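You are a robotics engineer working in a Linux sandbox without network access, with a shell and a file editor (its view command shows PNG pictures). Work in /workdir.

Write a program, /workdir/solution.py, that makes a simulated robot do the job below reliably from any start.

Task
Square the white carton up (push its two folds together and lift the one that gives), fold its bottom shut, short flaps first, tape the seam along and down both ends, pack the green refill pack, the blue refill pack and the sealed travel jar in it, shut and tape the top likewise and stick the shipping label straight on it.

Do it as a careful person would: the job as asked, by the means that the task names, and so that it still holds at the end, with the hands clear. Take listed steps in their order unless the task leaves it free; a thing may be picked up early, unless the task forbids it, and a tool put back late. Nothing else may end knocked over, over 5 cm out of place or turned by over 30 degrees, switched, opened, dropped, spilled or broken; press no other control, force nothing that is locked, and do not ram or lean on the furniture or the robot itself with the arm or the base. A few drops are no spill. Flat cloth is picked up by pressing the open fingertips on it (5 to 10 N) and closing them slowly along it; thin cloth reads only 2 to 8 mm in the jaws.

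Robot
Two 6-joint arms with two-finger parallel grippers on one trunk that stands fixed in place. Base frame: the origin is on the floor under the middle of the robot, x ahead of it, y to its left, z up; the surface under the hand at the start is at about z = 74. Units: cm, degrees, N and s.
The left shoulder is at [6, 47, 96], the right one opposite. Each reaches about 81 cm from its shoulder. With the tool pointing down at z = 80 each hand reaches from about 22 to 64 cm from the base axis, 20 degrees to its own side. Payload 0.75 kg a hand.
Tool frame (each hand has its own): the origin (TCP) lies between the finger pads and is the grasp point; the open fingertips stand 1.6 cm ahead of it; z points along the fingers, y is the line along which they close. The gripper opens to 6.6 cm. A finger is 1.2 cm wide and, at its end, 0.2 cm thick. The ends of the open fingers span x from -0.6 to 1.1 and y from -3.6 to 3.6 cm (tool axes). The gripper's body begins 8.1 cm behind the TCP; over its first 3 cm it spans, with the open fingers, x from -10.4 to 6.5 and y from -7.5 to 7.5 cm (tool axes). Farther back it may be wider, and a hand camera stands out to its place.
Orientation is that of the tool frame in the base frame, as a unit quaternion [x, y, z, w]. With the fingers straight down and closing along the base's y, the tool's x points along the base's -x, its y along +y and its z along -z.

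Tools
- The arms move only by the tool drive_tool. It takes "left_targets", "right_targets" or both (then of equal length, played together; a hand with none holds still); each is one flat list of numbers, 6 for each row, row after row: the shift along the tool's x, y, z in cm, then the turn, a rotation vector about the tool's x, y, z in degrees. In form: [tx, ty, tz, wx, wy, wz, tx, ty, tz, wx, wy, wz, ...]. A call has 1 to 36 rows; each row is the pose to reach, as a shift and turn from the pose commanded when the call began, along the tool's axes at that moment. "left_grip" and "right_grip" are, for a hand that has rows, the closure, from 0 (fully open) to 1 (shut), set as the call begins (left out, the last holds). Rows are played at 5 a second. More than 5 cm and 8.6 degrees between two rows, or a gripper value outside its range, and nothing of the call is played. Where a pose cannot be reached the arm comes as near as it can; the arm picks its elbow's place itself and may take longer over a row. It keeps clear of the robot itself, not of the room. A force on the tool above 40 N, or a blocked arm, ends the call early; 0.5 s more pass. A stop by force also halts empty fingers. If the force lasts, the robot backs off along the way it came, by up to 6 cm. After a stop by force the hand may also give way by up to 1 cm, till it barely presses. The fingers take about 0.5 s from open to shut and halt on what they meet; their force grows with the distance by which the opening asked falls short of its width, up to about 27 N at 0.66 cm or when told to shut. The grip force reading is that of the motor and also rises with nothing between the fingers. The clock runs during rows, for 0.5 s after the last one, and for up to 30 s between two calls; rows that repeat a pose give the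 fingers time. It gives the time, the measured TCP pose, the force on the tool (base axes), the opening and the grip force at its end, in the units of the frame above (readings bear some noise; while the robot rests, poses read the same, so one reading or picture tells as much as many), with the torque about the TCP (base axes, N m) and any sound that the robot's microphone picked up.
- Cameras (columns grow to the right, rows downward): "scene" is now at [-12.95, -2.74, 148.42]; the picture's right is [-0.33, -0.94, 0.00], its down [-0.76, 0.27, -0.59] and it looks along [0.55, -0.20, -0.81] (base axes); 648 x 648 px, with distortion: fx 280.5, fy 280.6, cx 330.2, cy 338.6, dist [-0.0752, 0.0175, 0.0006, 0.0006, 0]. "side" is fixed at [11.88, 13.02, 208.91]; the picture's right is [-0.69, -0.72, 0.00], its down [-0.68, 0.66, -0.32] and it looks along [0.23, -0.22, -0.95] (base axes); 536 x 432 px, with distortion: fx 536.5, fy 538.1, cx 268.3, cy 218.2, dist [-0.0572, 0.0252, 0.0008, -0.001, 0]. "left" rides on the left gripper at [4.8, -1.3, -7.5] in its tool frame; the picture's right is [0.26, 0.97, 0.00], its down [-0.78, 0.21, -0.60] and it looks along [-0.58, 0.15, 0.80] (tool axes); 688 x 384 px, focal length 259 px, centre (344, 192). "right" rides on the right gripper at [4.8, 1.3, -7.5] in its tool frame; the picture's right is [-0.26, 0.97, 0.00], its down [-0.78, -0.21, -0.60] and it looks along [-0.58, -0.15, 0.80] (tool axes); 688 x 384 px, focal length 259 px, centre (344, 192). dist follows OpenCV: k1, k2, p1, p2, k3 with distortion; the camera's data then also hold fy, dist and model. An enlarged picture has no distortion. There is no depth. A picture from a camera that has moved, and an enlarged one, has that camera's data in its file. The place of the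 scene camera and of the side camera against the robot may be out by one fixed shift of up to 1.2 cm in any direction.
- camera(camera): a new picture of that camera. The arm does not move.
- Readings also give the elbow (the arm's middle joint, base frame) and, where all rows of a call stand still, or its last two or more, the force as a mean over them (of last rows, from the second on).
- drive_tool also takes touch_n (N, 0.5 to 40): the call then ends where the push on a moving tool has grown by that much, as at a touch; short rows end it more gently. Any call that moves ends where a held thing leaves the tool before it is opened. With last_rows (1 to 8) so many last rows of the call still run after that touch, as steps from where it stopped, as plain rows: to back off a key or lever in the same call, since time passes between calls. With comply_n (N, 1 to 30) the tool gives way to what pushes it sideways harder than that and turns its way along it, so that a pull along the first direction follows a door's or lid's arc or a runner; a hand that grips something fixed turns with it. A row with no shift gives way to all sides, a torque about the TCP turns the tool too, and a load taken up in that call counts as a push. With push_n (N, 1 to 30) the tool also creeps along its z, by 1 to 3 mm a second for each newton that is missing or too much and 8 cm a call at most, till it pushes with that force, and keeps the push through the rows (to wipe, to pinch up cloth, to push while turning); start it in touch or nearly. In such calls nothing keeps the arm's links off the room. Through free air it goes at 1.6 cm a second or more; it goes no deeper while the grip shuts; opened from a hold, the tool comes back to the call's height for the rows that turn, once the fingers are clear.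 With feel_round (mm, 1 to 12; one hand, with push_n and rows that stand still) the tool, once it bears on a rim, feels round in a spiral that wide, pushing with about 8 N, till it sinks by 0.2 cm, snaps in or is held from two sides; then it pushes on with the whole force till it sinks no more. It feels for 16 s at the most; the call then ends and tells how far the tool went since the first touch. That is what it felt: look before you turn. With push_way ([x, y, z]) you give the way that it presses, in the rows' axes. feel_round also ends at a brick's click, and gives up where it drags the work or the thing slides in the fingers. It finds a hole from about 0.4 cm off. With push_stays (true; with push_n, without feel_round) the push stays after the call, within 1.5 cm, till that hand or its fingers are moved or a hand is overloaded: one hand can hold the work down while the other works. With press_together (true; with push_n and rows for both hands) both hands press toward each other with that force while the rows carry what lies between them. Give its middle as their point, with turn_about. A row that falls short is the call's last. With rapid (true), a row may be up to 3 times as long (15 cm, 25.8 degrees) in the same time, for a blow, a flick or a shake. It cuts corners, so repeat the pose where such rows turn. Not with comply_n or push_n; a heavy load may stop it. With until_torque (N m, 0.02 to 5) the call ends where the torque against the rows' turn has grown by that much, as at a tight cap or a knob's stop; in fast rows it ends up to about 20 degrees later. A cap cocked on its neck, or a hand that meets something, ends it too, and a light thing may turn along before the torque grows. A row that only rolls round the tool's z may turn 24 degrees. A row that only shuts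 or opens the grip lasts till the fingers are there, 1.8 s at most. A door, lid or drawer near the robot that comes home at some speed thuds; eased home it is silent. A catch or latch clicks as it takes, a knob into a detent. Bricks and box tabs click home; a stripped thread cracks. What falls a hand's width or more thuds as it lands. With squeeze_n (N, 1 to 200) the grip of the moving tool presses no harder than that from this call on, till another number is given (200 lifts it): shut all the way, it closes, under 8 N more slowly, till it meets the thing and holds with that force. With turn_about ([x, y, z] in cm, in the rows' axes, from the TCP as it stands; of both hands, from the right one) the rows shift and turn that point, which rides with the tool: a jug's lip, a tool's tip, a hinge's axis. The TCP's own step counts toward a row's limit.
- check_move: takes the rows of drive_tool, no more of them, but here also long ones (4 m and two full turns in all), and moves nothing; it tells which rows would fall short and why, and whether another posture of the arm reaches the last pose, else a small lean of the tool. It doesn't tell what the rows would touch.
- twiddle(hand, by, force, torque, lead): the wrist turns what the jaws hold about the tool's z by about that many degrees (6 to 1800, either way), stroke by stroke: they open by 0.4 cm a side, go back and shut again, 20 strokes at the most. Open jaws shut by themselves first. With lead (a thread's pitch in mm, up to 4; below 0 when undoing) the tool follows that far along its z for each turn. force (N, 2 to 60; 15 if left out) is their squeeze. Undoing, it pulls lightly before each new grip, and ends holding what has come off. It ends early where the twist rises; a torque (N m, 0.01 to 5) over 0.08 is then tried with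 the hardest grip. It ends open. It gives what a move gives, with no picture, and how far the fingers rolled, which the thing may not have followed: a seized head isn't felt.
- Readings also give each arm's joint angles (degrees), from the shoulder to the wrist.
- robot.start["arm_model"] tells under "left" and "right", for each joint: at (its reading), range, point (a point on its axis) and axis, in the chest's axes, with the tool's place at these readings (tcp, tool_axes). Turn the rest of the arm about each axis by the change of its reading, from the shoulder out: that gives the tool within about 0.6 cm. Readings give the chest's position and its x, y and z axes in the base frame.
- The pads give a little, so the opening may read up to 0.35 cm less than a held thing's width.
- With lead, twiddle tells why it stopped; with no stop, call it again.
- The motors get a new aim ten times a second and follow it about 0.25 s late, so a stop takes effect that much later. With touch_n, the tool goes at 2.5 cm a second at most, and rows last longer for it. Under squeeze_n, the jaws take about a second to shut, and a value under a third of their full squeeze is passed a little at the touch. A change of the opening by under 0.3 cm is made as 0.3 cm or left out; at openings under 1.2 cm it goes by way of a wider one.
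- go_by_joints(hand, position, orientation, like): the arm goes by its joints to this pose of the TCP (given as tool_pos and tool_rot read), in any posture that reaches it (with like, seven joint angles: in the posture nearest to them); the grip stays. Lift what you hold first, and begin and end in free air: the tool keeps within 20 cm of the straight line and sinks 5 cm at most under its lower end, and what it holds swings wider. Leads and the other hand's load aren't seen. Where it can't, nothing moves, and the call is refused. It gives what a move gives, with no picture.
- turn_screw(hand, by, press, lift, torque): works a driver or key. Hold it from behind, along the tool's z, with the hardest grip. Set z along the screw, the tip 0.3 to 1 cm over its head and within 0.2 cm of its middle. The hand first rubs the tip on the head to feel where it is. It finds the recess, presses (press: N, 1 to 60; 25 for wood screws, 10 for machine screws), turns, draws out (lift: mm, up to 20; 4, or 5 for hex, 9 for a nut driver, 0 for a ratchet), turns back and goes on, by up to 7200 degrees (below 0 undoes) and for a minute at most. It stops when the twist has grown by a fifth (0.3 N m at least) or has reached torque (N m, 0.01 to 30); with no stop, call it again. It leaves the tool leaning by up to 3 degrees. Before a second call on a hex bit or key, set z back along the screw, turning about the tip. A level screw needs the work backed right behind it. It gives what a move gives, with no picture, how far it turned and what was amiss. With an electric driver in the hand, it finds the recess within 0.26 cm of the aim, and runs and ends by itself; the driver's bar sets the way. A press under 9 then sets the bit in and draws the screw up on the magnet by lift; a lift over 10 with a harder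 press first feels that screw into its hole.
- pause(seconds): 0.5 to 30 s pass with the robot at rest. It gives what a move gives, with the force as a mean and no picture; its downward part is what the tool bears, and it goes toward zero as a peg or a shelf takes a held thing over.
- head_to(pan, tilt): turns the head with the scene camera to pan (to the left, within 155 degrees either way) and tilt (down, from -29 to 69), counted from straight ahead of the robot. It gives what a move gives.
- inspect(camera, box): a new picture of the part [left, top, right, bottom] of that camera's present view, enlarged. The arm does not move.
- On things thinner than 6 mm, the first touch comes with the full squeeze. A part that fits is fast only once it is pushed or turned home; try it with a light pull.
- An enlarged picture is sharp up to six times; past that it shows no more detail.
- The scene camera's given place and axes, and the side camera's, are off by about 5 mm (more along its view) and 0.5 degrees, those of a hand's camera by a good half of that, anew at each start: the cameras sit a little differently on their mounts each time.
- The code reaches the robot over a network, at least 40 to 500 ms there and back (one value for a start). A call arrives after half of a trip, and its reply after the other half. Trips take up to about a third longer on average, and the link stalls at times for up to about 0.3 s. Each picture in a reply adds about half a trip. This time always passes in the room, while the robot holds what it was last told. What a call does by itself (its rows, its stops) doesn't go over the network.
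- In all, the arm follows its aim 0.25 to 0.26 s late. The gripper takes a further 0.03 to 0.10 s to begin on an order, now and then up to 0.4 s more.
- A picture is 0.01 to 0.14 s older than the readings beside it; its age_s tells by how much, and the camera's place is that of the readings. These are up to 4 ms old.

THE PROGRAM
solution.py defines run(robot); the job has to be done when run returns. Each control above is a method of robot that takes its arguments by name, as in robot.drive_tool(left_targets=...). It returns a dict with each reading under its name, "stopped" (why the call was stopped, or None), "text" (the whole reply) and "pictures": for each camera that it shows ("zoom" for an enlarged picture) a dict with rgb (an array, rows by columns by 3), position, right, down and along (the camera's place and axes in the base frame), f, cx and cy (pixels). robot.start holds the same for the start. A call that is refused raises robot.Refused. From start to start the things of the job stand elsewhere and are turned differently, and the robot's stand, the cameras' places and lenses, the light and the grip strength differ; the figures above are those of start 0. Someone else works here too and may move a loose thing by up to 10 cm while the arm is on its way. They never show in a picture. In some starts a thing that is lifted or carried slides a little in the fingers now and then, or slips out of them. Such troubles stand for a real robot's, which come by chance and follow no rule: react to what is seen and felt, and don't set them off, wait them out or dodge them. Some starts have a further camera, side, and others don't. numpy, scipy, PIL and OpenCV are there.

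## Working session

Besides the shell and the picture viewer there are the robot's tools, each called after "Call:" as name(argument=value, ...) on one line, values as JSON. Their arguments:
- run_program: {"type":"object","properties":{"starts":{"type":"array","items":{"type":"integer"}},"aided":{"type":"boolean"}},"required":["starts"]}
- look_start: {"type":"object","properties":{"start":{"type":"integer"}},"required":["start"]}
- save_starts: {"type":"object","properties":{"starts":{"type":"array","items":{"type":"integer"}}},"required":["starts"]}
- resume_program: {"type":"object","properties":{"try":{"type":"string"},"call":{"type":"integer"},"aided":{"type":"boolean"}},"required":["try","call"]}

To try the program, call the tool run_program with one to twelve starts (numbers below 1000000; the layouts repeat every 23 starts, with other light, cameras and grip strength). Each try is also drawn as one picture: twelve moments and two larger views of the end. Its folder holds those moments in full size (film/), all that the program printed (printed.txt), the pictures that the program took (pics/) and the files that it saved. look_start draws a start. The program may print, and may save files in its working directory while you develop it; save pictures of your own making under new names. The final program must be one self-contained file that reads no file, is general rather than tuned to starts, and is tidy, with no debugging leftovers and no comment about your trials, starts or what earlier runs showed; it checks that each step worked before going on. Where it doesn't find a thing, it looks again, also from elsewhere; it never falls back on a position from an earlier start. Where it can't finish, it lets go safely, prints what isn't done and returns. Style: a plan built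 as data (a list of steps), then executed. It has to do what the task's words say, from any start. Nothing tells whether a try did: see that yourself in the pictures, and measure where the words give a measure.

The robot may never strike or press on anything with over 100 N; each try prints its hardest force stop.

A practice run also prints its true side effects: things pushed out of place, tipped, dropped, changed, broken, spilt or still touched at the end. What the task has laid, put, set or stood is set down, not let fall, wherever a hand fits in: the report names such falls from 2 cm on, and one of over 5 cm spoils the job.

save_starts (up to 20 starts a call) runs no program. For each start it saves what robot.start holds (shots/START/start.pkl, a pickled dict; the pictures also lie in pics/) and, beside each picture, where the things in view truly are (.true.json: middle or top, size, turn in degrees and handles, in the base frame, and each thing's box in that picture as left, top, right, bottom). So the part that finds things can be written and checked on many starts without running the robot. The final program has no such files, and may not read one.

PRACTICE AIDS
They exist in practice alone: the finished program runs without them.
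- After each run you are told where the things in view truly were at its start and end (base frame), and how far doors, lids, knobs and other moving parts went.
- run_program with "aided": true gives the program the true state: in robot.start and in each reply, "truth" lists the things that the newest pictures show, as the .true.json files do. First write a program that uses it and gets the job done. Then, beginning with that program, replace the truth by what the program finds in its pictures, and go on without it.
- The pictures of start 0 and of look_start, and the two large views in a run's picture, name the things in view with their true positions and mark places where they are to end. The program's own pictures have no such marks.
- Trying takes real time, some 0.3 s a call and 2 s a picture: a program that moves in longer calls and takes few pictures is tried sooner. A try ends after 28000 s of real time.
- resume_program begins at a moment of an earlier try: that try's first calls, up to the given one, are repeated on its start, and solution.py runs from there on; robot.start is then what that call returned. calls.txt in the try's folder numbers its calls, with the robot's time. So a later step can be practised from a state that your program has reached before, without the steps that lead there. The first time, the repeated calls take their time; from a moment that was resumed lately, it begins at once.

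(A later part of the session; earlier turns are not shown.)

```bash
cd /workdir; cat dev/aid.py; cat tmp/lg.py; ls runs | tail -12; ls runs/$(ls runs | tail -1) | head -30
```

```text
import pickle,base64,time,json,io,zlib
from PIL import Image
np.set_printoptions(precision=1,suppress=True,linewidth=170)
tell=print
def print(*a):
    if not globals().get('QUIET'): tell(*a)
    with open('log.txt','a') as f: tell(*a,file=f)
class Count:
    def __init__(s,r,n=0): s._r=r; s.n=n; s.start=r.start; s.Refused=r.Refused; s.T={}; s.time=r.start['time']; s.note(r.start)
    def note(s,r):
        s.time=r.get('time',s.time); s.fresh=r.get('truth') or []; s.seen=s.time if s.fresh and r.get('pictures') else None
        for t in s.fresh: s.T[t['name'].replace('white carton ','')]=dict(t,time=s.time)
    def __getattr__(s,k):
        f=getattr(s._r,k)
        def g(**kw):
            s.n+=1; r=f(**kw); s.note(r)
            ex=[l for l in r.get('text','').split('\n') if 'heard' in l or 'reach' in l]
            if (r.get('stopped') and 'as was asked' not in r['stopped']) or ex: print('   [%d %s]'%(s.n,k),(r.get('stopped') or '').replace('the force on the tool passed its limit','F').replace('stopped in ','')[:70],[e[:110] for e in ex])
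            if 0: print('   push',[(h[0],r[h+'_contact_force']) for h in('left','right') if h+'_targets' in kw],[l[:200] for l in r['text'].split('\n') if 'push' in l])
            return r
        return g
def P(T): return '(%.1f %.1f %.1f y%.0f)'%(*spot(T),heading(T))
def rep(j,tag,*arms):
    for a in arms or j.driver.arms: print('  ',tag,a.name[0],'tip',carry(a.pose,TIP),'err',spot(a.pose)-spot(a.aim),'F',a.force,'w',a.gap,'ease %.1f'%a.ease(a.pose))
def truth(j):
    r=j.driver.robot; T={}; j.packs={}
    for c in('scene','side')[:1 if globals().get('QUIET') else 2]:
        try:
            if not globals().get('QUIET') or r.seen!=r.time: r.camera(camera=c)
        except Exception: continue
        for t in r.fresh:
            T[t['name'].replace('white carton ','')]=t
            if t['name']=='refill pack': j.packs[tuple(t['centre'])]=t
    return T
def snap(j,name,point=None,half=22):
    if point is None: point=spot(j.top) if hasattr(j,'top') else carry(j.flat,(6,0,5))
    v=j.eye.look(point,half); j.k=getattr(j,'k',0)+1; n='v%03d_%s'%(j.k,name); Image.fromarray(np.asarray(v.picture['rgb'])).save(n+'.png')
    meta=dict(pic={k:x for k,x in v.picture.items() if k!='rgb'},fix=j.eye.fix,truth=j.driver.robot.fresh,arms=[(a.name,a.pose,a.gap,a.load) for a in j.driver.arms],state={k:x for k,x in j.__dict__.items() if k in('flat','top','shear','gun','goods','edge','hold')},blocks=j.driver.blocks)
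    pickle.dump(meta,open(n+'.pkl','wb')); return v
def angles(T): return ' '.join('%s=%d'%(''.join(x[0] for x in n.split()),t['now']) for n,t in sorted(T.items()) if 'now' in t)
def tube(T):
    """centre, u along front wall, v toward top flaps, shear"""
    g=lambda n:np.array(T[n]['centre']) if n in T else None
    w=[n for n in('left wall','right wall','back wall') if n in T]
    th=T[w[0]]['now'] if w[0]!='back wall' else 180-T[w[0]]['now']; v=-unit(T[w[0]]['axis'])
    n=[n for n in T if n.endswith('flap') and n.startswith(('front','back'))][0]
    u=unit(T[n]['axis'])*(1 if n.startswith('front')==('top' in n) else -1); e=u*cos(th)+np.cross(u,v)*sin(th)
    M=[c+d for c,d in((g('white carton'),e*7.5+np.cross(u,v)*.175),(g('back wall'),-e*7.5-np.cross(u,v)*.175)) if c is not None]
    if not M: M=[c+d for c,d in((g('left wall'),u*END),(g('right wall'),-u*END)) if c is not None]
    return np.mean(M,0),u,v,th
def true_gun(j,T):
    t=T['blue tape gun']; H=np.array(t['handles'][0]); d=unit(np.array(t['centre'])-H)
    y0=j.right.pose[:3,1] if len(j.right.load) or t['tilt']>3 else np.cross(Z,d); y0=unit(y0-d*(d@y0)); best=None
    for y1 in(y0,-y0):
      for ph in np.arange(-15,15.1,0.25):
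        y=spin(d,ph)[:3,:3]@y1; a=d*cos(10.5)-y*sin(10.5); bb=y*cos(10.5)+d*sin(10.5); n=np.cross(a,bb)
        e=wrap(atan(a[1],a[0])-t['yaw'])**2*(a[0]**2+a[1]**2)+(np.degrees(np.arccos(np.clip(n[2],-1,1)))-t['tilt'])**2+0.003*ph*ph+(50 if bb[1]<0 else 0)
        if best is None or e<best[0]: best=(e,a,bb,n)
    e,a,bb,n=best; return frame(H+a*23.15-bb*3.8,n,bb)
def tcar(j):
    T=truth(j)
    try:
        M,u,v,th=tube(T); return M,u,v,th,T
    except Exception: return None,None,None,None,T
LOG=[]
_play=Driver.play
def play(d,paths,*a,**k):
    r=_play(d,paths,*a,**k)
    for arm in paths:
        if not arm.adrift: LOG.append((arm.name,arm.sent,arm.read,arm.force,np.array(d.reply[arm.name+'_ft_torque']),len(arm.load)))
    if getattr(d,'loud',0): print('     [%d]'%d.robot.n,*['%s tip %s err %s F %s w %.1f'%(a.name[0],carry(inverse(d.ref())@a.pose,TIP),(spot(a.pose)-spot(a.aim))@d.ref()[:3,:3],a.force@d.ref()[:3,:3],a.gap) for a in paths],'' if r else 'STOP')
    return r
Driver.play=play
def loud(j,on=1): j.driver.loud=on; Driver.ref=lambda d:j.top if hasattr(j,'top') else j.flat
class Aided(Job):
    def see_item_from(j,arm,name):
        old=j.goods[name]; r=Job.see_item_from(j,arm,name); print('   v%d hand'%j.keep('hand'),name,P(old),'->',P(j.goods[name]),'q %.2f'%j.quality); return r
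    def features(j,*a,**k):
        f=Job.features(j,*a,**k); j.lastview=f.view; j.lastf=f; return f
    def keep(j,name,T=None):
        v=j.lastview; j.k=getattr(j,'k',0)+1; n='v%03d_%s'%(j.k,name); Image.fromarray(np.asarray(v.picture['rgb'])).save(n+'.png')
        meta=dict(pic={k:x for k,x in v.picture.items() if k!='rgb'},fix=j.eye.fix,truth=T,arms=[(a.name,a.pose,a.gap,a.load) for a in j.driver.arms],state={k:x for k,x in j.__dict__.items() if isinstance(x,(np.ndarray,float,int,dict))},blocks=j.driver.blocks)
        pickle.dump(meta,open(n+'.pkl','wb')); return j.k
    def see_all(j):
        Job.see_all(j); print('edge %.1f %.1f'%(j.edge,j.side_edge),'gun',P(j.gun),'label',P(j.label),[P(g) for g in j.goods.values()])
    def see_item(j,name,*a):
        old=j.goods[name]; m=Job.see_item(j,name,*a)
        if m and not a: print('   moved',name,P(old),P(j.goods[name]))
        return m
    def see_lying(j,*a,**kw):
        try: return Job.see_lying(j,*a,**kw)
        finally:
            M,u,v,th,T=tcar(j); k=j.keep('lying',T); s=''
            if M is not None: C=M-u*7.5*cos(th); s='true (%.1f %.1f y%.0f) z %.1f sh %.0f'%(C[0],C[1],atan(u[1],u[0]),M[2],th)
            print('   v%d lying'%k,P(j.flat),'sh %.0f q %.2f'%(j.shear,j.quality),s)
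    def see_standing(j,*a,**kw):
        try: return Job.see_standing(j,*a,**kw)
        finally:
            M,u,v,th,T=tcar(j); k=j.keep('top',T); s=''
            if M is not None:
                up=v*np.sign(v[2]); u=u*np.sign(u@j.top[:3,0]); O=M+up*WALL; e='bottom' if v[2]<0 else 'top'
                s='true (%.1f %.1f y%.0f) z %.1f tilt %.0f sh %.0f '%(O[0],O[1],atan(u[1],u[0]),O[2],np.degrees(np.arccos(min(1,up[2]))),th)+angles({n:t for n,t in T.items() if e in n})
            print('   v%d top'%k,P(j.top),'sh %.0f'%j.shear,j.flaps.round(),'q %.2f'%j.quality,s)
def gunrep(j,T,G=None):
    if 'blue tape gun' not in T: return None,'gun unseen'
    G=true_gun(j,T); h=inverse(G)@j.right.pose; g=inverse(j.top)@G
    return G,'grip %s pitch %.0f off %.1f %.1f | roller %s lean %.0f tilt %.1f yaw %.1f'%(spot(h),atan(h[2,2],h[0,2]),np.degrees(np.arcsin(h[0,1])),np.degrees(np.arcsin(h[2,1])),spot(g),atan(-g[0,0],-g[2,0]),np.degrees(np.arcsin(g[2,2])),np.degrees(np.arcsin(g[0,2])))
def shot(j,name,half=22):
    T=truth(j); G,s=gunrep(j,T); j.lastview=j.eye.look(carry(G,(-4,0,0)) if G is not None else spot(j.top),half); j.truegun=G if G is not None else np.eye(4); print('   v%d'%j.keep(name,T),name,s+boxrep(j,T))
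Aided.shot=shot
def _sgf(j,arm):
    old=j.gun; r=Job.see_gun_from(j,arm); k=j.keep('hand'); T=truth(j); print('   v%d hand gun'%k,P(old),'->',P(j.gun),'q %.2f'%j.quality,'true',P(true_gun(j,T)) if 'blue tape gun' in T else ''); return r
Aided.see_gun_from=_sgf
def _shg(j,*a):
    try: Job.see_held_gun(j,*a)
    finally:
        T=truth(j); G,s=gunrep(j,T); j.truegun=G if G is not None else np.eye(4); g=j.right.pose@j.hold; h=inverse(j.hold)
        print('   v%d held'%j.keep('held',T),'q %.2f'%j.quality,'err',(spot(g)-spot(j.truegun))@j.top[:3,:3],s)
Aided.see_held_gun=_shg
def boxrep(j,T):
    try: M,u,v,th=tube(T)
    except Exception: return ''
    up=v*np.sign(v[2]); u=u*np.sign(u@j.top[:3,0]); O=carry(inverse(j.top),M+up*WALL); e='bottom' if v[2]<0 else 'top'
    return ' || box %s y%.0f t%.0f '%(O,wrap(atan(u[1],u[0])-heading(j.top)),np.degrees(np.arccos(min(1,up[2]))))+angles({n:t for n,t in T.items() if e in n and n[0] in 'fb'})
def say(j,k):
    T=truth(j); print(np.round(k,1) if not isinstance(k,str) else k,'fk',spot(inverse(j.top)@j.right.pose@j.hold),gunrep(j,T)[1][5:].replace(' tilt',' t').replace(' yaw',' y')+boxrep(j,T),j.driver.reply['right_ft_torque'][0])
Aided.say=say
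def items(j,T=None):
    T=truth(j); out=[]
    for t in list(j.packs.values())+[T[n] for n in T if 'jar' in n]:
        c=carry(inverse(j.top),t['centre'])
        if abs(c[0])<16 and abs(c[1])<12: out.append('%s y%.0f t%.0f'%(c,wrap(t['yaw']-heading(j.top),180),t.get('tilt',0)))
    return ' | '.join(sorted(set(out)))+boxrep(j,T)
def _lo(j,place):
    n=j.driver.robot.n; g=Job.lower(j,place); print('   lowered in',j.driver.robot.n-n,'calls, off',spot(j.left.pose-g)@j.top[:3,:3],'aside',spot(inverse(j.top)@g-place),'F',j.left.force); return g
Aided.lower=_lo
def _sp(j,name,place):
    r=Job.see_packed(j,name,place); print('   v%d'%j.keep('peek'),name,'q %.2f'%j.quality,r is not None and P(r),'inside',j.see_inside(name),'true',items(j)); return r
Aided.see_packed=_sp
def _st(j,*a):
    try: return Job.see_taped(j,*a)
    finally:
        T=truth(j); f=j.lastf; print('   v%d taped'%j.keep('taped',T),P(j.top),'q %.2f'%f.quality(posed(j.top,TAPED_MODEL)),j.tape_end(f,j.top,SEAM_TAPE)[0],boxrep(j,T))
Aided.see_taped=_st
def _ss(j):
    r=Job.see_seam(j); T=truth(j); print('   v%d seam'%j.keep('seam',T),P(j.top),'q %.2f laid %.1f'%(j.quality,r),boxrep(j,T)); return r
Aided.see_seam=_ss
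def _sw(j,arm):
    r=Job.see_wall_tape(j,arm); print('   v%d wall'%j.keep('wall'),arm.name,r); return r
Aided.see_wall_tape=_sw
def _sc(j,a):
    r=Job.see_carried(j,a); M,u,v,th,T=tcar(j); print('   v%d carried'%j.keep('carried',T),'q %.2f'%j.quality,spot(inverse(a)@r),turn_of(inverse(a)@r),'true',None if M is None else (carry(inverse(a),M+3*v*np.sign(v[2])),v@a[:3,:3]*57)); return r
Aided.see_carried=_sc
def labrep(j,T):
    t=T.get('shipping label')
    if not t: return 'label unseen'
    try:
        M,u,v,th=tube(T); up=v*np.sign(v[2]); u=u*np.sign(u@j.top[:3,0]); top=frame(M+up*WALL,up,np.cross(up,u))
    except Exception: top=j.top
    return 'true %s yaw %.1f tilt %s z %s'%(carry(inverse(top),t['centre']),wrap(t['yaw']+90-heading(top),180),t['tilt'],t['foot_top_z'])
def _shl(j,l):
    r=Job.see_held_label(j,l); T=truth(j); print('   v%d held label'%j.keep('label',T),'q %.2f'%j.quality,P(inverse(l)@r),labrep(j,T)); return r
Aided.see_held_label=_shl
def say_label(j,s):
    T=truth(j); print('   v%d stuck'%j.keep('stuck',T),P(inverse(j.top)@s),'q %.2f'%j.lastf.quality(posed(s,STUCK_LABEL_MODEL)),labrep(j,T))
def _pl(j):
    try: Job.press_label(j)
    finally:
        if hasattr(j,'stuck'): say_label(j,j.stuck)
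Aided.press_label=_pl
def note_(j,tag):
    M,u,v,th,T=tcar(j); print('    ',tag,M,th,*[(a.name[0],carry(inverse(j.flat)@a.pose,TIP),a.force) for a in j.driver.arms])
Aided.note_=note_
def mark(j,i):
    r=j.driver.robot; keep=j.calibration.sightings,j.eye.whole; j.driver.robot=j.eye.robot=None; j.calibration.sightings=[]
    w=j.eye.whole=View(dict(j.eye.whole.picture,rgb=np.zeros((648,648,3),np.uint8)),j.eye.fix); reply=j.driver.reply; j.driver.reply={k:x for k,x in reply.items() if k not in('pictures','truth')}
    own=lambda o:{k:x for k,x in o.__dict__.items() if k not in('driver','eye','calibration','left','right','arms','whole','robot','sightings','touches','troubles') and not isinstance(x,(View,Arm,Features))}
    st=dict(n=r.n,i=i,job=own(j),driver=own(j.driver),left=own(j.left),right=own(j.right),eye=own(j.eye),pic={k:x for k,x in w.picture.items() if k!='rgb'})
    pickle.dump(st,open('mark_%s.pkl'%i,'wb')); j.driver.robot=j.eye.robot=r; j.calibration.sightings,j.eye.whole=keep; j.driver.reply=reply
def begin(robot,cls):
    if 'RESUME' not in globals(): return cls(Count(robot)),0
    st=pickle.loads(base64.b64decode(RESUME)); r=Count(robot,st['n']); j=cls.__new__(cls); j.__dict__.update(st['job'])
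    d=j.driver=Driver.__new__(Driver); d.__dict__.update(st['driver']); d.robot=r; d.left,d.right=d.arms=j.left,j.right=Arm('left'),Arm('right'); j.left.__dict__.update(st['left']); j.right.__dict__.update(st['right'])
    e=j.eye=Eye.__new__(Eye); e.__dict__.update(st['eye']); e.robot=r; e.whole=View(dict(st['pic'],rgb=np.zeros((648,648,3),np.uint8)),e.fix); j.calibration=Calibration(d,e)
    d.blocks={n:b if isinstance(b,list) else [b] for n,b in d.blocks.items()}
    if 'gun' in d.blocks: j.set_gun(j.gun)
    j.troubles=Trouble,robot.Refused,ValueError; j.__dict__.setdefault('gun_home',j.gun); j.__dict__.setdefault('stands',hasattr(j,'top'))
    if 'sag' not in st['left']: j.left.sag=j.right.sag=vec(0,.55,.35,0,0,0)
    return j,st['i']
def run_plan(j,i0):
    import traceback
    plan=[]; n=0; skip=[i0]
    def wrapped(i,name):
        def act(j,*args):
            if i<skip[0]: return
            skip[0]=0; t0=time.process_time(); loud(j,name in globals().get('LOUD',()))
            try: getattr(j,name)(*args)
            except Exception as e:
                m=('TROUBLE',i+1,name,args,repr(e)[:150],[(f.name,f.lineno) for f in traceback.extract_tb(e.__traceback__)[1:]][-3:],'call',j.driver.robot.n); print(*m)
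                if globals().get('QUIET'): tell(*m)
                rep(j,'at'); snap(j,'trouble',point=None if hasattr(j,'flat') else vec(40,0,74),half=35); raise
            mark(j,i+1); print('#%d %s done: call %d t=%.0f cpu %.0f margin %.1f rss %d'%(i+1,name,j.driver.robot.n,j.driver.robot.time,time.process_time()-t0,getattr(j,'margin',0),__import__('resource').getrusage(0).ru_maxrss//1024))
        return act
    for title,actions in PLAN:
        new=[(wrapped(n+k,a[0].__name__),*a[1:]) for k,a in enumerate(actions) if n+k<globals().get('UPTO',99)]; n+=len(actions)
        if new: plan.append((title,new))
    execute(j,plan); tell('end',j.driver.robot.n,open('log.txt').read().split('\n')[-2][:100])
def _wd(j,arm):
    try: Job.withdraw(j,arm); print('   withdrawn',arm.name)
    except Exception as e:
        import traceback; print('   WITHDRAW',arm.name,repr(e)[:100],[(f.name,f.lineno) for f in traceback.extract_tb(e.__traceback__)[1:]][-3:]); raise
Aided.withdraw=_wd
def run(robot):
    j,i0=begin(robot,Aided); loud(j,0)
    if 'STEPS' not in globals(): return run_plan(j,globals().get('FROM',i0))
    for i,(name,*args) in list(enumerate(STEPS))[i0:]:
        t0=time.process_time(); loud(j,name in globals().get('LOUD',()))
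        try: (getattr(j,name) if hasattr(j,name) else lambda *a:globals()[name](j,*a))(*args)
        except Exception as e:
            import traceback; m=('TROUBLE',i,name,args,repr(e),[(f.name,f.lineno) for f in traceback.extract_tb(e.__traceback__)[1:]][-4:],'call',j.driver.robot.n); print(*m)
            if globals().get('QUIET'): tell(*m)
            rep(j,'at'); snap(j,'trouble',point=None if hasattr(j,'flat') else vec(40,0,74),half=35); return
        mark(j,i+1); print('#%d %s done: call %d t=%.0f cpu %.0f margin %.1f rss %d'%(i+1,name,j.driver.robot.n,j.driver.robot.time,time.process_time()-t0,getattr(j,'margin',0),__import__('resource').getrusage(0).ru_maxrss//1024))
import sys,re,glob
# lg.py run from to: compact log
for d in sorted(glob.glob('/workdir/runs/%s*'%sys.argv[1])):
    a,b=int(sys.argv[2]),int(sys.argv[3]); o=d.split('/')[-1]+':'; L=open(d+'/log.txt').read().split('\n'); first=[int(l.split()[0][1:]) for l in L if l.startswith('#')]; n=first[0]-1 if first else a
    for l in L:
        if l.startswith('#'):
            n=int(l.split()[0][1:])
            if a<n<=b: o+=' #%d'%n
            continue
        if l.startswith('TROUBLE'): o+=' '+l[:150]
        if not a<=n<b: continue
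        g=lambda p:(re.search(p,l) or [0,'?'])[1]; c=lambda s:','.join(s.split())
        if 'heard' in l: o+=' '+''.join(w[0] for w in re.findall('rip|snap|thud|click',l))
        elif ' held q' in l: o+=' (p%s %s e%s)'%(g(r'pitch (\S+)'),c(g(r'roller \[(.*?)\]')),(g(r'err \[(.*?)\]').split()+['?'])[1])
        elif ' seam ' in l: o+=' [q%s L%s b%s]'%(g(r'q (\S+)'),g(r'laid (\S+)'),c(g(r'box \[(.*?)\]')))
        elif ' wall ' in l: o+=' W'+l.split()[-1]
        elif ': F at' in l: o+=' F'+g(r'F at (\d+)')
    print(o)
142_start1120
142_start1122
143_start1127
143_start1129
143_start1134
143_start1136
143_start1137
143_start1144
143_start1145
143_start1146
143_start1148
143_start1149
calls.txt
film
film.png
log.txt
mark_1.pkl
mark_10.pkl
mark_11.pkl
mark_12.pkl
mark_13.pkl
mark_14.pkl
mark_15.pkl
mark_16.pkl
mark_17.pkl
mark_18.pkl
mark_19.pkl
mark_2.pkl
mark_20.pkl
mark_21.pkl
mark_22.pkl
mark_23.pkl
mark_24.pkl
mark_25.pkl
mark_26.pkl
mark_27.pkl
mark_28.pkl
mark_29.pkl
mark_3.pkl
mark_30.pkl
mark_31.pkl
mark_4.pkl
```

```bash
cd /workdir; cp -r src tmp/src_2015; awk '/^#19 /,0' runs/143_start1127/log.txt | cut -c1-250 | head -90
```

```text
#19 pack done: call 435 t=918 cpu 6 margin 1.5 rss 363
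   v78 top (33.0 5.2 86.3 y-92) sh 90 [  2.   4.  -2. -40.] q 0.56 true (32.5 5.2 y-92) z 86.2 tilt 0 sh 90 btf=0 ftf=-42 ltf=0 rtf=1
   v79 top (35.1 -14.5 86.3 y-94) sh 90 [  6.  82.  -2. -40.] q 0.50 true (34.8 -14.4 y-95) z 86.2 tilt 0 sh 90 btf=0 ftf=-42 ltf=129 rtf=160
   v80 top (35.1 -14.6 86.3 y-95) sh 90 [  5.  84.  -2. -40.] q 0.43 true (34.8 -14.4 y-95) z 86.2 tilt 0 sh 90 btf=0 ftf=-42 ltf=129 rtf=160
   v81 top (35.2 -14.1 86.3 y-95) sh 90 [ 95.  94.  -2. -40.] q 0.62 true (34.8 -14.0 y-95) z 86.2 tilt 0 sh 90 btf=0 ftf=-42 ltf=95 rtf=98
#20 fold_short_flaps done: call 459 t=989 cpu 7 margin 0.9 rss 365
   v82 top (34.5 -14.3 86.3 y-97) sh 90 [95. 94.  3. 89.] q 0.74 true (34.3 -14.1 y-97) z 86.2 tilt 0 sh 90 btf=1 ftf=90 ltf=96 rtf=97
   v83 top (34.8 -14.2 86.3 y-98) sh 90 [95. 94. 42. 89.] q 0.65 true (34.3 -14.1 y-97) z 86.2 tilt 0 sh 89 btf=46 ftf=90 ltf=97 rtf=97
   v84 top (34.8 -14.2 86.3 y-99) sh 90 [95. 94. 88. 89.] q 0.59 true (34.2 -14.1 y-98) z 86.2 tilt 0 sh 89 btf=88 ftf=91 ltf=103 rtf=100
#21 shut_long_flaps done: call 478 t=1043 cpu 5 margin 0.9 rss 365
   v85 hand gun (67.1 -66.3 76.9 y-10) -> (67.3 -66.6 76.9 y-11) q 0.88 true (66.3 -66.5 76.9 y-10)
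   v86 held q 0.82 err [-0.2  0.4 -0. ] grip [-23.3   3.8   0.1] pitch 10 off -0.3 0.5 | roller [20.6  6.7  4.5] lean 33 tilt 12.9 yaw 7.8
   v87 held q 0.87 err [-0.3  0.4  0.1] grip [-23.5   3.7  -0.4] pitch 32 off -0.4 -0.5 | roller [20.1 -2.   3.7] lean 33 tilt -6.1 yaw -4.2
#22 take_gun done: call 497 t=1086 cpu 4 margin 0.9 rss 365
   v88 held q 0.84 err [ 0.2  0.5 -0.1] grip [-23.4   3.7  -0.2] pitch 32 off 0.1 1.5 | roller [-14.4  -1.   -3.8] lean 16 tilt -0.1 yaw -0.6
   v89 held q 0.82 err [ 0.2  1.1 -0.1] grip [-23.3   3.8  -0.1] pitch 32 off 0.5 -1.0 | roller [-14.   -0.7  -7.1] lean 13 tilt -1.0 yaw 0.9
   v90 held q 0.84 err [ 0.3  0.7 -0.2] grip [-23.3   3.8  -0.1] pitch 32 off 0.2 -0.2 | roller [-14.   -0.7  -5.5] lean 13 tilt -0.9 yaw 0.8
   v91 held q 0.81 err [-0.1  0.8 -0.1] grip [-23.3   3.7  -0.1] pitch 32 off -0.4 -0.2 | roller [-13.8  -0.6  -6.6] lean 12 tilt -0.1 yaw -0.6
#23 reach_wall done: call 509 t=1105 cpu 4 margin 0.9 rss 365
   [514 drive_tool]  ['heard: rip']
   v92 held q 0.86 err [ 0.   0.7 -0.1] grip [-23.5   3.9  -0.2] pitch 32 off 5.9 2.4 | roller [-12.   -1.   -5.1] lean 13 tilt -1.0 yaw -0.6
   v93 held q 0.85 err [ 0.2  0.6 -0.1] grip [-23.4   3.9  -0.2] pitch 32 off 6.3 2.6 | roller [-12.1  -0.8  -4.9] lean 14 tilt -1.0 yaw -0.7
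   v94 held q 0.85 err [-0.   0.8 -0.1] grip [-23.4   3.8  -0.1] pitch 32 off 5.7 1.4 | roller [-12.   -0.5  -3.7] lean 16 tilt -1.1 yaw 0.1
   [521 drive_tool]  ['heard: rip']
   v95 held q 0.81 err [ 0.1  0.9 -0.3] grip [-23.5   3.8  -0.2] pitch 32 off 5.9 1.4 | roller [-12.   -0.6  -2.1] lean 20 tilt -1.0 yaw 0.1
   [523 drive_tool]  ['heard: rip']
   [524 drive_tool]  ['heard: rip']
   v96 held q 0.83 err [ 0.1  0.7 -0.2] grip [-23.4   3.8  -0.3] pitch 32 off 5.7 1.7 | roller [-11.   -0.7   1.1] lean 24 tilt -1.0 yaw -0.0
   v97 held q 0.86 err [ 0.1  0.5 -0. ] grip [-23.5   3.8  -0.2] pitch 32 off 5.8 1.2 | roller [-10.8  -0.6   1.3] lean 24 tilt -0.9 yaw 1.0
   v98 held q 0.86 err [ 0.1  0.4 -0. ] grip [-23.4   3.8  -0.2] pitch 32 off 5.0 2.2 | roller [-9.9 -0.5  1.7] lean 23 tilt -0.1 yaw -0.9
   v99 held q 0.82 err [ 0.3  0.8 -0.1] grip [-23.6   3.8  -0.3] pitch 33 off 1.5 1.5 | roller [-8.2 -0.6  1.7] lean 19 tilt -0.9 yaw -0.9
#24 tape_left_wall done: call 532 t=1136 cpu 8 margin 0.9 rss 365
   [533 drive_tool]  ['heard: rip']
   v100 seam (34.6 -14.2 86.3 y-98) q 0.57 laid -9.5  || box [ 0.  -0.3 -0. ] y-1 t0 btf=90 ftf=91
   v101 held q 0.84 err [ 0.   0.7 -0.2] grip [-23.5   3.8  -0.3] pitch 33 off 0.7 0.5 | roller [-7.9 -0.1  1.5] lean 20 tilt -1.0 yaw 1.4
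   v102 held q 0.84 err [0.1 0.5 0.1] grip [-23.6   3.7  -0.2] pitch 33 off 0.6 0.2 | roller [-8.6 -0.5  2.5] lean 20 tilt -1.0 yaw 0.2
   [542 drive_tool]  ['heard: rip']
   v103 held q 0.86 err [0.1 0.5 0.1] grip [-23.5   3.7  -0.2] pitch 32 off 0.4 0.7 | roller [-8.8 -0.2  1.4] lean 22 tilt 0.0 yaw -0.7
   [546 drive_tool]  ['heard: rip']
   v104 seam (34.6 -14.2 86.3 y-97) q 0.53 laid -9.5  || box [ 0.  -0.3 -0. ] y-1 t0 btf=90 ftf=91
   v105 held q 0.83 err [ 0.3  0.7 -0.1] grip [-23.5   3.8  -0.2] pitch 32 off 2.5 0.2 | roller [-8.3 -0.5  1.4] lean 25 tilt 0.8 yaw 1.7
   [550 drive_tool] row 10 (left hand): F at 40 N (the readings are from after the stop);  ['heard: rip']
   [552 drive_tool]  ['heard: rip']
   [553 drive_tool]  ['heard: rip']
   [554 drive_tool]  ['heard: rip']
   v106 seam (34.6 -14.3 86.3 y-98) q 0.52 laid -7.5  || box [-0.  -0.3 -0. ] y0 t0 btf=90 ftf=91
   v107 held q 0.75 err [ 0.3  0.5 -0.1] grip [-23.5   3.9  -0.3] pitch 31 off 6.0 1.2 | roller [-3.8 -0.2  1.3] lean 37 tilt -0.0 yaw 1.6
   [557 drive_tool]  ['heard: rip']
   v108 held q 0.86 err [ 0.   0.6 -0.3] grip [-23.6   3.7  -0.2] pitch 27 off -0.0 0.5 | roller [-7.8  0.7  2.5] lean 22 tilt 4.0 yaw 2.4
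   v109 held q 0.86 err [-0.2  0.7 -0.2] grip [-23.6   3.7  -0.2] pitch 27 off -0.2 1.0 | roller [-8.  -0.6  2.9] lean 22 tilt 0.0 yaw 0.6
   [566 drive_tool]  ['heard: snap, rip']
   v110 held q 0.88 err [ 0.1  0.7 -0.2] grip [-23.6   3.8  -0.2] pitch 27 off 0.4 -0.5 | roller [-8.6 -0.4  1.3] lean 25 tilt -0.1 yaw 3.4
   v111 seam (34.6 -14.2 86.3 y-98) q 0.53 laid -8.5  || box [ 0.  -0.3 -0. ] y-0 t0 btf=90 ftf=90
   v112 held q 0.82 err [ 0.2  0.6 -0.4] grip [-23.6   3.9  -0.2] pitch 26 off 4.6 0.7 | roller [-7.6 -0.1  1.4] lean 32 tilt 0.9 yaw 4.7
   [573 drive_tool]  ['heard: rip']
   [575 drive_tool]  ['heard: rip']
   v113 seam (34.6 -14.2 86.3 y-98) q 0.46 laid -5.5  || box [ 0.  -0.3 -0. ] y-0 t0 btf=90 ftf=90
   v114 held q 0.76 err [-0.   0.7 -0.3] grip [-23.5   3.9  -0.3] pitch 25 off 5.8 1.9 | roller [-3.2 -1.2  1.3] lean 35 tilt 0.1 yaw 3.9
   [579 drive_tool]  ['heard: rip']
   [580 drive_tool]  ['heard: rip']
   [581 drive_tool]  ['heard: rip']
   [582 drive_tool]  ['heard: rip']
   v115 seam (34.7 -14.3 86.3 y-98) q 0.53 laid 1.5  || box [-0.  -0.4 -0. ] y-0 t0 btf=90 ftf=90
   v116 held q 0.83 err [-0.2  0.5 -0. ] grip [-23.6   3.9  -0.2] pitch 24 off 6.1 3.6 | roller [ 2.5 -0.5  1.2] lean 41 tilt 0.9 yaw 5.7
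   [586 drive_tool]  ['heard: rip']
   v117 seam (34.6 -14.3 86.3 y-98) q 0.71 laid -7.5  || box [-0.1 -0.3 -0. ] y-0 t0 btf=90 ftf=90
   v118 held q 0.84 err [ 0.2  0.6 -0.4] grip [-23.8   3.8  -0.2] pitch 23 off 13.1 3.4 | roller [6.6 1.3 1.2] lean 47 tilt 1.9 yaw 7.5
   [591 drive_tool]  ['heard: rip']
   v119 held q 0.25 err [-11.    1.8  -0.9] grip [-23.3   4.1  -0.2] pitch 21 off -24.8 -4.1 | roller [6.1 2.3 5.7] lean -6 tilt 11.1 yaw 7.2
TROUBLE 25 tape_top () Trouble('the tape gun is not to be seen in the hand') [('see_roller', 1842), ('_shg', 2440), ('see_held_gun', 1069)] call 595
   at l tip [ 40.4 -14.   87. ] err [ 6.1  3.3 -1.1] F [ 2.1 17.5 -0.4] w 0.0 ease 3.3
   at r tip [ 33.8 -13.1 112.9] err [ 2.6 -3.3  2. ] F [ -7.3 -29.7  16.8] w 4.82 ease 11.0
Could not shut and tape the top: the tape gun is not to be seen in the hand.
   [597 drive_tool]  ['heard: snap']
   v121 held q 0.73 err [-0.3  2.1 -1.3] grip [-23.7   4.1  -0.2] pitch 20 off -17.2 -1.5 | roller [ 1.4 -1.6 10.4] lean 0 tilt 6.1 yaw 5.8
   [602 drive_tool] row 6 (right hand): F at 40 N (the readings are from after the stop);  []
   withdrawn right
   withdrawn left
   v122 taped (34.6 -14.3 86.3 y-98) q 0.80 10.5 
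   v123 top (26.9 -13.3 86.3 y-98) sh 90 [90. 90. 90. 90.] q 0.38 true (34.2 -14.2 y-98) z 86.2 tilt 0 sh 89 btf=90 ftf=90 ltf=98 rtf=98
   v124 top (32.4 -14.1 86.3 y-98) sh 90 [90. 90. 90. 90.] q 0.40 
   v125 top (32.4 -14.1 86.3 y-98) sh 90 [90. 90. 90. 90.] q 0.40 true (34.2 -14.2 y-98) z 86.2 tilt 0 sh 89 btf=90 ftf=90 ltf=98 rtf=98
   v126 top (36.7 -12.1 86.3 y-93) sh 90 [90. 90. 90. 90.] q 0.40 
   v127 top (39.0 -12.8 86.3 y-94) sh 90 [90. 90. 88. 90.] q 0.39 true (38.4 -12.8 y-94) z 86.2 tilt 0 sh 89 btf=90 ftf=90 ltf=98 rtf=98
TROUBLE 21 shut_long_flaps () Trouble('the long flaps are not shut') [('shut_long_flaps', 1752)] call 642
   at l tip [ 38.3 -16.4  87. ] err [ 0.2 -0.6  0.4] F [-3.4  8.5 17.2] w 0.0 ease 3.2
   at r tip [ 21.5 -70.2 106.5] err [-0.2 -0.2  0.1] F [ 4.3 -7.9  3.5] w 4.96 ease 8.2
Could not shut and tape the top: the long flaps are not shut.
   withdrawn right
   withdrawn left
```

```bash
cd /workdir; grep -H "lowered in" runs/143*/log.txt | cut -c10-140; grep -H "F at" runs/143*/log.txt | awk '{ if ($0 ~ /F at (4[5-9]|[5-9][0-9])/) print }' | cut -c10-160
```

```text
start1127/log.txt:   lowered in 4 calls, off [ 0.3  0.  -0. ] aside [ 0. -0.  0.] F [-6.1  9.5 12.6]
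start1127/log.txt:   lowered in 3 calls, off [0.2 0.3 0.1] aside [ 0.  0. -0.] F [-0.5  1.6  9.7]
start1127/log.txt:   lowered in 3 calls, off [0.2 0.2 0.1] aside [-0. -0.  0.] F [ 0.7 -2.1 10. ]
start1129/log.txt:   lowered in 4 calls, off [ 0.2  0.  -0.2] aside [ 0.  0. -0.] F [-5.6  9.7 14.1]
start1129/log.txt:   lowered in 3 calls, off [ 0.2  0.3 -0. ] aside [-0. -0.  0.] F [-1.2  3.3 12.5]
start1129/log.txt:   lowered in 3 calls, off [ 0.1  0.3 -0.2] aside [ 0. -0.  0.] F [ 2.1 -6.5 13.8]
start1134/log.txt:   lowered in 4 calls, off [ 0.2 -0.  -0.1] aside [ 0. -0. -0.] F [-5.5 10.6 13.8]
start1134/log.txt:   lowered in 3 calls, off [ 0.2  0.1 -0.1] aside [ 0. -0.  0.] F [-2.7  8.  12.2]
start1134/log.txt:   lowered in 3 calls, off [ 0.2  0.1 -0.1] aside [-0. -0.  0.] F [-1.1  0.6  9.2]
start1136/log.txt:   lowered in 4 calls, off [ 0.3  0.3 -0.1] aside [-0.  0.  0.] F [-6.8 10.1 15. ]
start1136/log.txt:   lowered in 3 calls, off [0.3 0.  0.1] aside [ 0. -0.  0.] F [-5.2  8.2 14.6]
start1136/log.txt:   lowered in 3 calls, off [0.2 0.2 0.1] aside [-0.  0. -0.] F [-1.   1.3 12.6]
start1137/log.txt:   lowered in 4 calls, off [ 0.2  0.  -0.2] aside [-0.  0.  0.] F [-2.7  4.1 10.2]
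start1137/log.txt:   lowered in 3 calls, off [0.2 0.1 0. ] aside [0. 0. 0.] F [-1.2  0.9  9.3]
start1137/log.txt:   lowered in 3 calls, off [ 0.2  0.2 -0.1] aside [0. 0. 0.] F [-0.6 -1.1  8.5]
start1144/log.txt:   lowered in 4 calls, off [ 0.2  0.  -0.1] aside [-0. -0. -0.] F [-3.3  3.  10.1]
start1144/log.txt:   lowered in 3 calls, off [ 0.2  0.1 -0.1] aside [-0.  0. -0.] F [-3.9  5.9 11.7]
start1144/log.txt:   lowered in 3 calls, off [ 0.2  0.2 -0. ] aside [ 0.  0. -0.] F [-0.6  0.3  9.5]
start1145/log.txt:   lowered in 4 calls, off [ 0.1 -0.1 -0. ] aside [-0.  0. -0.] F [-6.7  9.9 15.6]
start1145/log.txt:   lowered in 3 calls, off [ 0.3  0.2 -0.1] aside [ 0. -0.  0.] F [ 0.2 -1.5  8.5]
start1145/log.txt:   lowered in 3 calls, off [0.1 0.2 0. ] aside [ 0. -0. -0.] F [ 0.6 -1.3 10.7]
start1149/log.txt:   lowered in 4 calls, off [ 0.3  0.1 -0. ] aside [0. 0. 0.] F [-4.7  4.8 14.2]
start1149/log.txt:   lowered in 3 calls, off [0.3 0.2 0.1] aside [-0.  0. -0.] F [-5.2  8.2 13.3]
start1149/log.txt:   lowered in 3 calls, off [0.1 0.4 0. ] aside [ 0. -0.  0.] F [ 2.2 -4.1 14.3]
start1129/log.txt:   [436 drive_tool] row 3 (right hand): F at 57 N (the readings are from after the stop);  []
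start1129/log.txt:   [450 drive_tool] row 3 (right hand): F at 54 N (the readings are from after the stop);  []
start1137/log.txt:   [429 drive_tool] row 3 (right hand): F at 54 N (the readings are from after the stop);  []
start1137/log.txt:   [443 drive_tool] row 3 (right hand): F at 56 N (the readings are from after the stop);  []
start1145/log.txt:   [438 drive_tool] row 4 (right hand): F at 50 N (the readings are from after the stop);  []
start1145/log.txt:   [576 drive_tool] row 3 (right hand): F at 65 N (the readings are from after the stop) ( []
start1145/log.txt:   [577 drive_tool] row 3 (right hand): F at 58 N (the readings are from after the stop) ( ["right hand out of reach, approached as f
```

```bash
cd /workdir; for r in 1127 1134 1136 1129 1137; do echo == $r; awk '/^#18 /,/^#19 /' runs/143_start$r/log.txt | cut -c1-260; done; cat runs/143_start1127/printed.txt | cut -c1-300| tail; ls runs/143_start1127 | grep -v "^v\|mark"
```

```text
== 1127
#18 pack done: call 410 t=878 cpu 4 margin 1.5 rss 363
   v72 top (33.0 5.2 86.3 y-92) sh 90 [  2.   3.  -2. -40.] q 0.54 true (32.5 5.2 y-92) z 86.2 tilt 0 sh 90 btf=0 ftf=-42 ltf=0 rtf=1
   v73 green pack q 0.78 (-6.9 1.1 -9.6 y83) inside True true [ 6.8  0.7 -9.6] y-86 t0 | [-7.1  0.6 -9.6] y85 t0 || box [-0.  -0.5 -0. ] y-1 t0 btf=0 ftf=-42
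   v74 blue pack q 0.86 (7.2 1.0 -9.6 y94) inside True true [ 6.8  0.7 -9.6] y-86 t0 | [-7.1  0.6 -9.6] y85 t0 || box [-0.  -0.5 -0. ] y-1 t0 btf=0 ftf=-42
   v75 hand jar (60.4 37.6 79.1 y0) -> (60.3 37.6 79.1 y0) q 0.92
   v76 top (32.9 5.2 86.3 y-92) sh 90 [  2.   3.  -2. -40.] q 0.51 true (32.5 5.2 y-92) z 86.2 tilt 0 sh 90 btf=0 ftf=-42 ltf=0 rtf=1
   lowered in 3 calls, off [0.2 0.2 0.1] aside [-0. -0.  0.] F [ 0.7 -2.1 10. ]
   v77 jar q 0.30 False inside True true [ 6.9  0.8 -9.6] y-87 t0 | [-1.4  1.9 -6.6] y10 t56 | [-7.1  0.6 -9.6] y85 t0 || box [-0.1 -0.4 -0. ] y-0 t0 btf=0 ftf=-42
#19 pack done: call 435 t=918 cpu 6 margin 1.5 rss 363
== 1134
#18 pack done: call 401 t=848 cpu 6 margin 1.4 rss 367
   v70 top (29.6 2.3 86.3 y-87) sh 90 [  1.  -0.  -2. -48.] q 0.42 true (29.4 2.3 y-88) z 86.2 tilt 0 sh 89 btf=0 ftf=-45 ltf=0 rtf=0
   v71 green pack q 0.52 (-6.7 0.6 -9.6 y83) inside True true [ 6.4  1.1 -9.6] y-85 t0 | [-6.8  0.4 -9.6] y82 t0 || box [-0.1 -0.2 -0. ] y-0 t0 btf=0 ftf=-45
   v72 blue pack q 0.82 (6.3 1.2 -9.6 y-85) inside True true [ 6.4  1.1 -9.6] y-85 t0 | [-6.8  0.4 -9.6] y82 t0 || box [-0.1 -0.2 -0. ] y-0 t0 btf=0 ftf=-45
   v73 hand jar (60.5 38.2 79.1 y0) -> (60.5 38.2 79.1 y0) q 0.84
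   v74 top (29.6 2.3 86.3 y-87) sh 90 [  1.  -0.  -2. -48.] q 0.38 true (29.4 2.3 y-88) z 86.2 tilt 0 sh 89 btf=0 ftf=-45 ltf=0 rtf=0
   lowered in 3 calls, off [ 0.2  0.1 -0.1] aside [-0. -0.  0.] F [-1.1  0.6  9.2]
   v75 jar q 0.33 False inside True true [ 6.6  1.  -9.6] y-85 t0 | [-1.4  2.1 -6.2] y68 t56 | [-6.8  0.4 -9.6] y82 t0 || box [-0.  -0.3 -0. ] y-0 t0 btf=0 ftf=-45
#19 pack done: call 428 t=890 cpu 10 margin 1.4 rss 367
== 1136
#18 pack done: call 429 t=1049 cpu 4 margin 2.4 rss 362
   v75 top (33.2 5.5 86.3 y-93) sh 90 [  1.   5.  -1. -39.] q 0.49 true (33.1 5.3 y-93) z 86.2 tilt 0 sh 90 btf=-1 ftf=-39 ltf=0 rtf=0
   v76 green pack q 0.63 (-6.8 0.8 -9.6 y83) inside True true [ 6.8  1.  -9.6] y-87 t0 | [-7.2  0.6 -9.6] y83 t0 || box [ 0.1 -0.  -0. ] y0 t0 btf=-1 ftf=-39
   v77 blue pack q 0.89 (7.2 1.1 -9.6 y94) inside True true [ 6.8  1.  -9.6] y-87 t0 | [-7.2  0.6 -9.6] y83 t0 || box [ 0.1 -0.  -0. ] y0 t0 btf=-1 ftf=-39
   v78 hand jar (60.1 23.3 79.1 y0) -> (60.0 23.3 79.1 y0) q 0.82
   v79 top (33.2 5.5 86.3 y-93) sh 90 [  1.   5.  -1. -39.] q 0.45 true (33.1 5.3 y-93) z 86.2 tilt 0 sh 90 btf=-1 ftf=-39 ltf=0 rtf=0
   lowered in 3 calls, off [0.2 0.2 0.1] aside [-0.  0. -0.] F [-1.   1.3 12.6]
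   v80 jar q 0.32 False inside True true [ 7.   0.9 -9.6] y-88 t0 | [-1.2  2.3 -6.7] y-39 t57 | [-7.3  0.6 -9.6] y83 t0 || box [ 0.1 -0.1 -0. ] y-0 t0 btf=-1 ftf=-39
#19 pack done: call 454 t=1098 cpu 9 margin 2.4 rss 362
== 1129
#18 pack done: call 400 t=1016 cpu 5 margin 1.5 rss 365
   v69 top (31.5 4.0 86.3 y-88) sh 90 [ -1.   2.  -2. -52.] q 0.44 true (30.9 4.1 y-88) z 86.2 tilt 0 sh 90 btf=0 ftf=-43 ltf=0 rtf=0
   v70 green pack q 0.77 (-7.1 0.8 -9.6 y86) inside True true [ 6.6  0.4 -9.6] y-84 t0 | [-7.2 -0.1 -9.6] y87 t0 || box [-0.1 -0.6 -0. ] y0 t0 btf=0 ftf=-43
   v71 blue pack q 0.85 (6.6 1.1 -9.6 y-84) inside True true [ 6.6  0.4 -9.6] y-84 t0 | [-7.2 -0.1 -9.6] y87 t0 || box [-0.1 -0.6 -0. ] y0 t0 btf=0 ftf=-43
   v72 hand jar (60.4 37.9 79.1 y0) -> (60.3 37.9 79.1 y0) q 0.89
   v73 top (31.6 4.0 86.3 y-89) sh 90 [ -1.   2.  -2. -52.] q 0.37 true (30.9 4.1 y-88) z 86.2 tilt 0 sh 90 btf=0 ftf=-43 ltf=0 rtf=0
   lowered in 3 calls, off [ 0.1  0.3 -0.2] aside [ 0. -0.  0.] F [ 2.1 -6.5 13.8]
   v74 jar q 0.77 (0.8 2.4 -6.5 y90) inside True true [ 1.   1.7 -6.8] y-2 t0 | [ 6.6  0.5 -9.6] y-83 t0 | [-7.2 -0.2 -9.6] y88 t0 || box [-0.1 -0.6 -0. ] y1 t0 btf=0 ftf=-43
#19 pack done: call 426 t=1070 cpu 10 margin 1.5 rss 365
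== 1137
#18 pack done: call 391 t=887 cpu 7 margin 0.4 rss 374
   v68 top (28.0 1.3 86.3 y-85) sh 90 [  2.   1.  -2. -41.] q 0.33 true (28.0 1.1 y-87) z 86.2 tilt 0 sh 89 btf=0 ftf=-42 ltf=-1 rtf=0
   v69 green pack q 0.78 (-7.3 1.1 -9.6 y85) inside True true [ 7.7  0.9 -9.6] y-86 t0 | [-7.2  0.8 -9.6] y86 t0 || box [ 0.2 -0.  -0. ] y-2 t0 btf=0 ftf=-42
   v70 blue pack q 0.83 (7.8 1.2 -9.6 y94) inside True true [ 7.7  0.9 -9.6] y-86 t0 | [-7.2  0.8 -9.6] y86 t0 || box [ 0.2 -0.  -0. ] y-2 t0 btf=0 ftf=-42
   v71 hand jar (60.3 37.9 79.1 y0) -> (60.2 38.0 79.1 y0) q 0.94
   v72 top (28.2 1.3 86.3 y-85) sh 90 [  2.   1.  -2. -41.] q 0.35 true (28.0 1.1 y-87) z 86.2 tilt 0 sh 89 btf=0 ftf=-42 ltf=-1 rtf=0
   lowered in 3 calls, off [ 0.2  0.2 -0.1] aside [0. 0. 0.] F [-0.6 -1.1  8.5]
   v73 jar q 0.84 (1.4 2.8 -6.5 y90) inside True true [ 1.9  2.3 -6.6] y-17 t5 | [ 7.7  0.7 -9.6] y-86 t0 | [-7.2  0.5 -9.6] y86 t0 || box [ 0.2 -0.2 -0. ] y-2 t0 btf=0 ftf=-42
#19 pack done: call 418 t=936 cpu 12 margin 0.4 rss 374
TROUBLE 25 tape_top () Trouble('the tape gun is not to be seen in the hand') [('see_roller', 1842), ('_shg', 2440), ('see_held_gun', 1069)] call 595
TROUBLE 21 shut_long_flaps () Trouble('the long flaps are not shut') [('shut_long_flaps', 1752)] call 642
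TROUBLE 21 shut_long_flaps () Trouble('the long flaps are not shut') [('shut_long_flaps', 1752)] call 658
TROUBLE 21 shut_long_flaps () Trouble('the long flaps are not shut') [('shut_long_flaps', 1752)] call 673
end 681 Not done: shut and tape the top; stick the label on
calls.txt
film
film.png
log.txt
pics
printed.txt
solution.py
```

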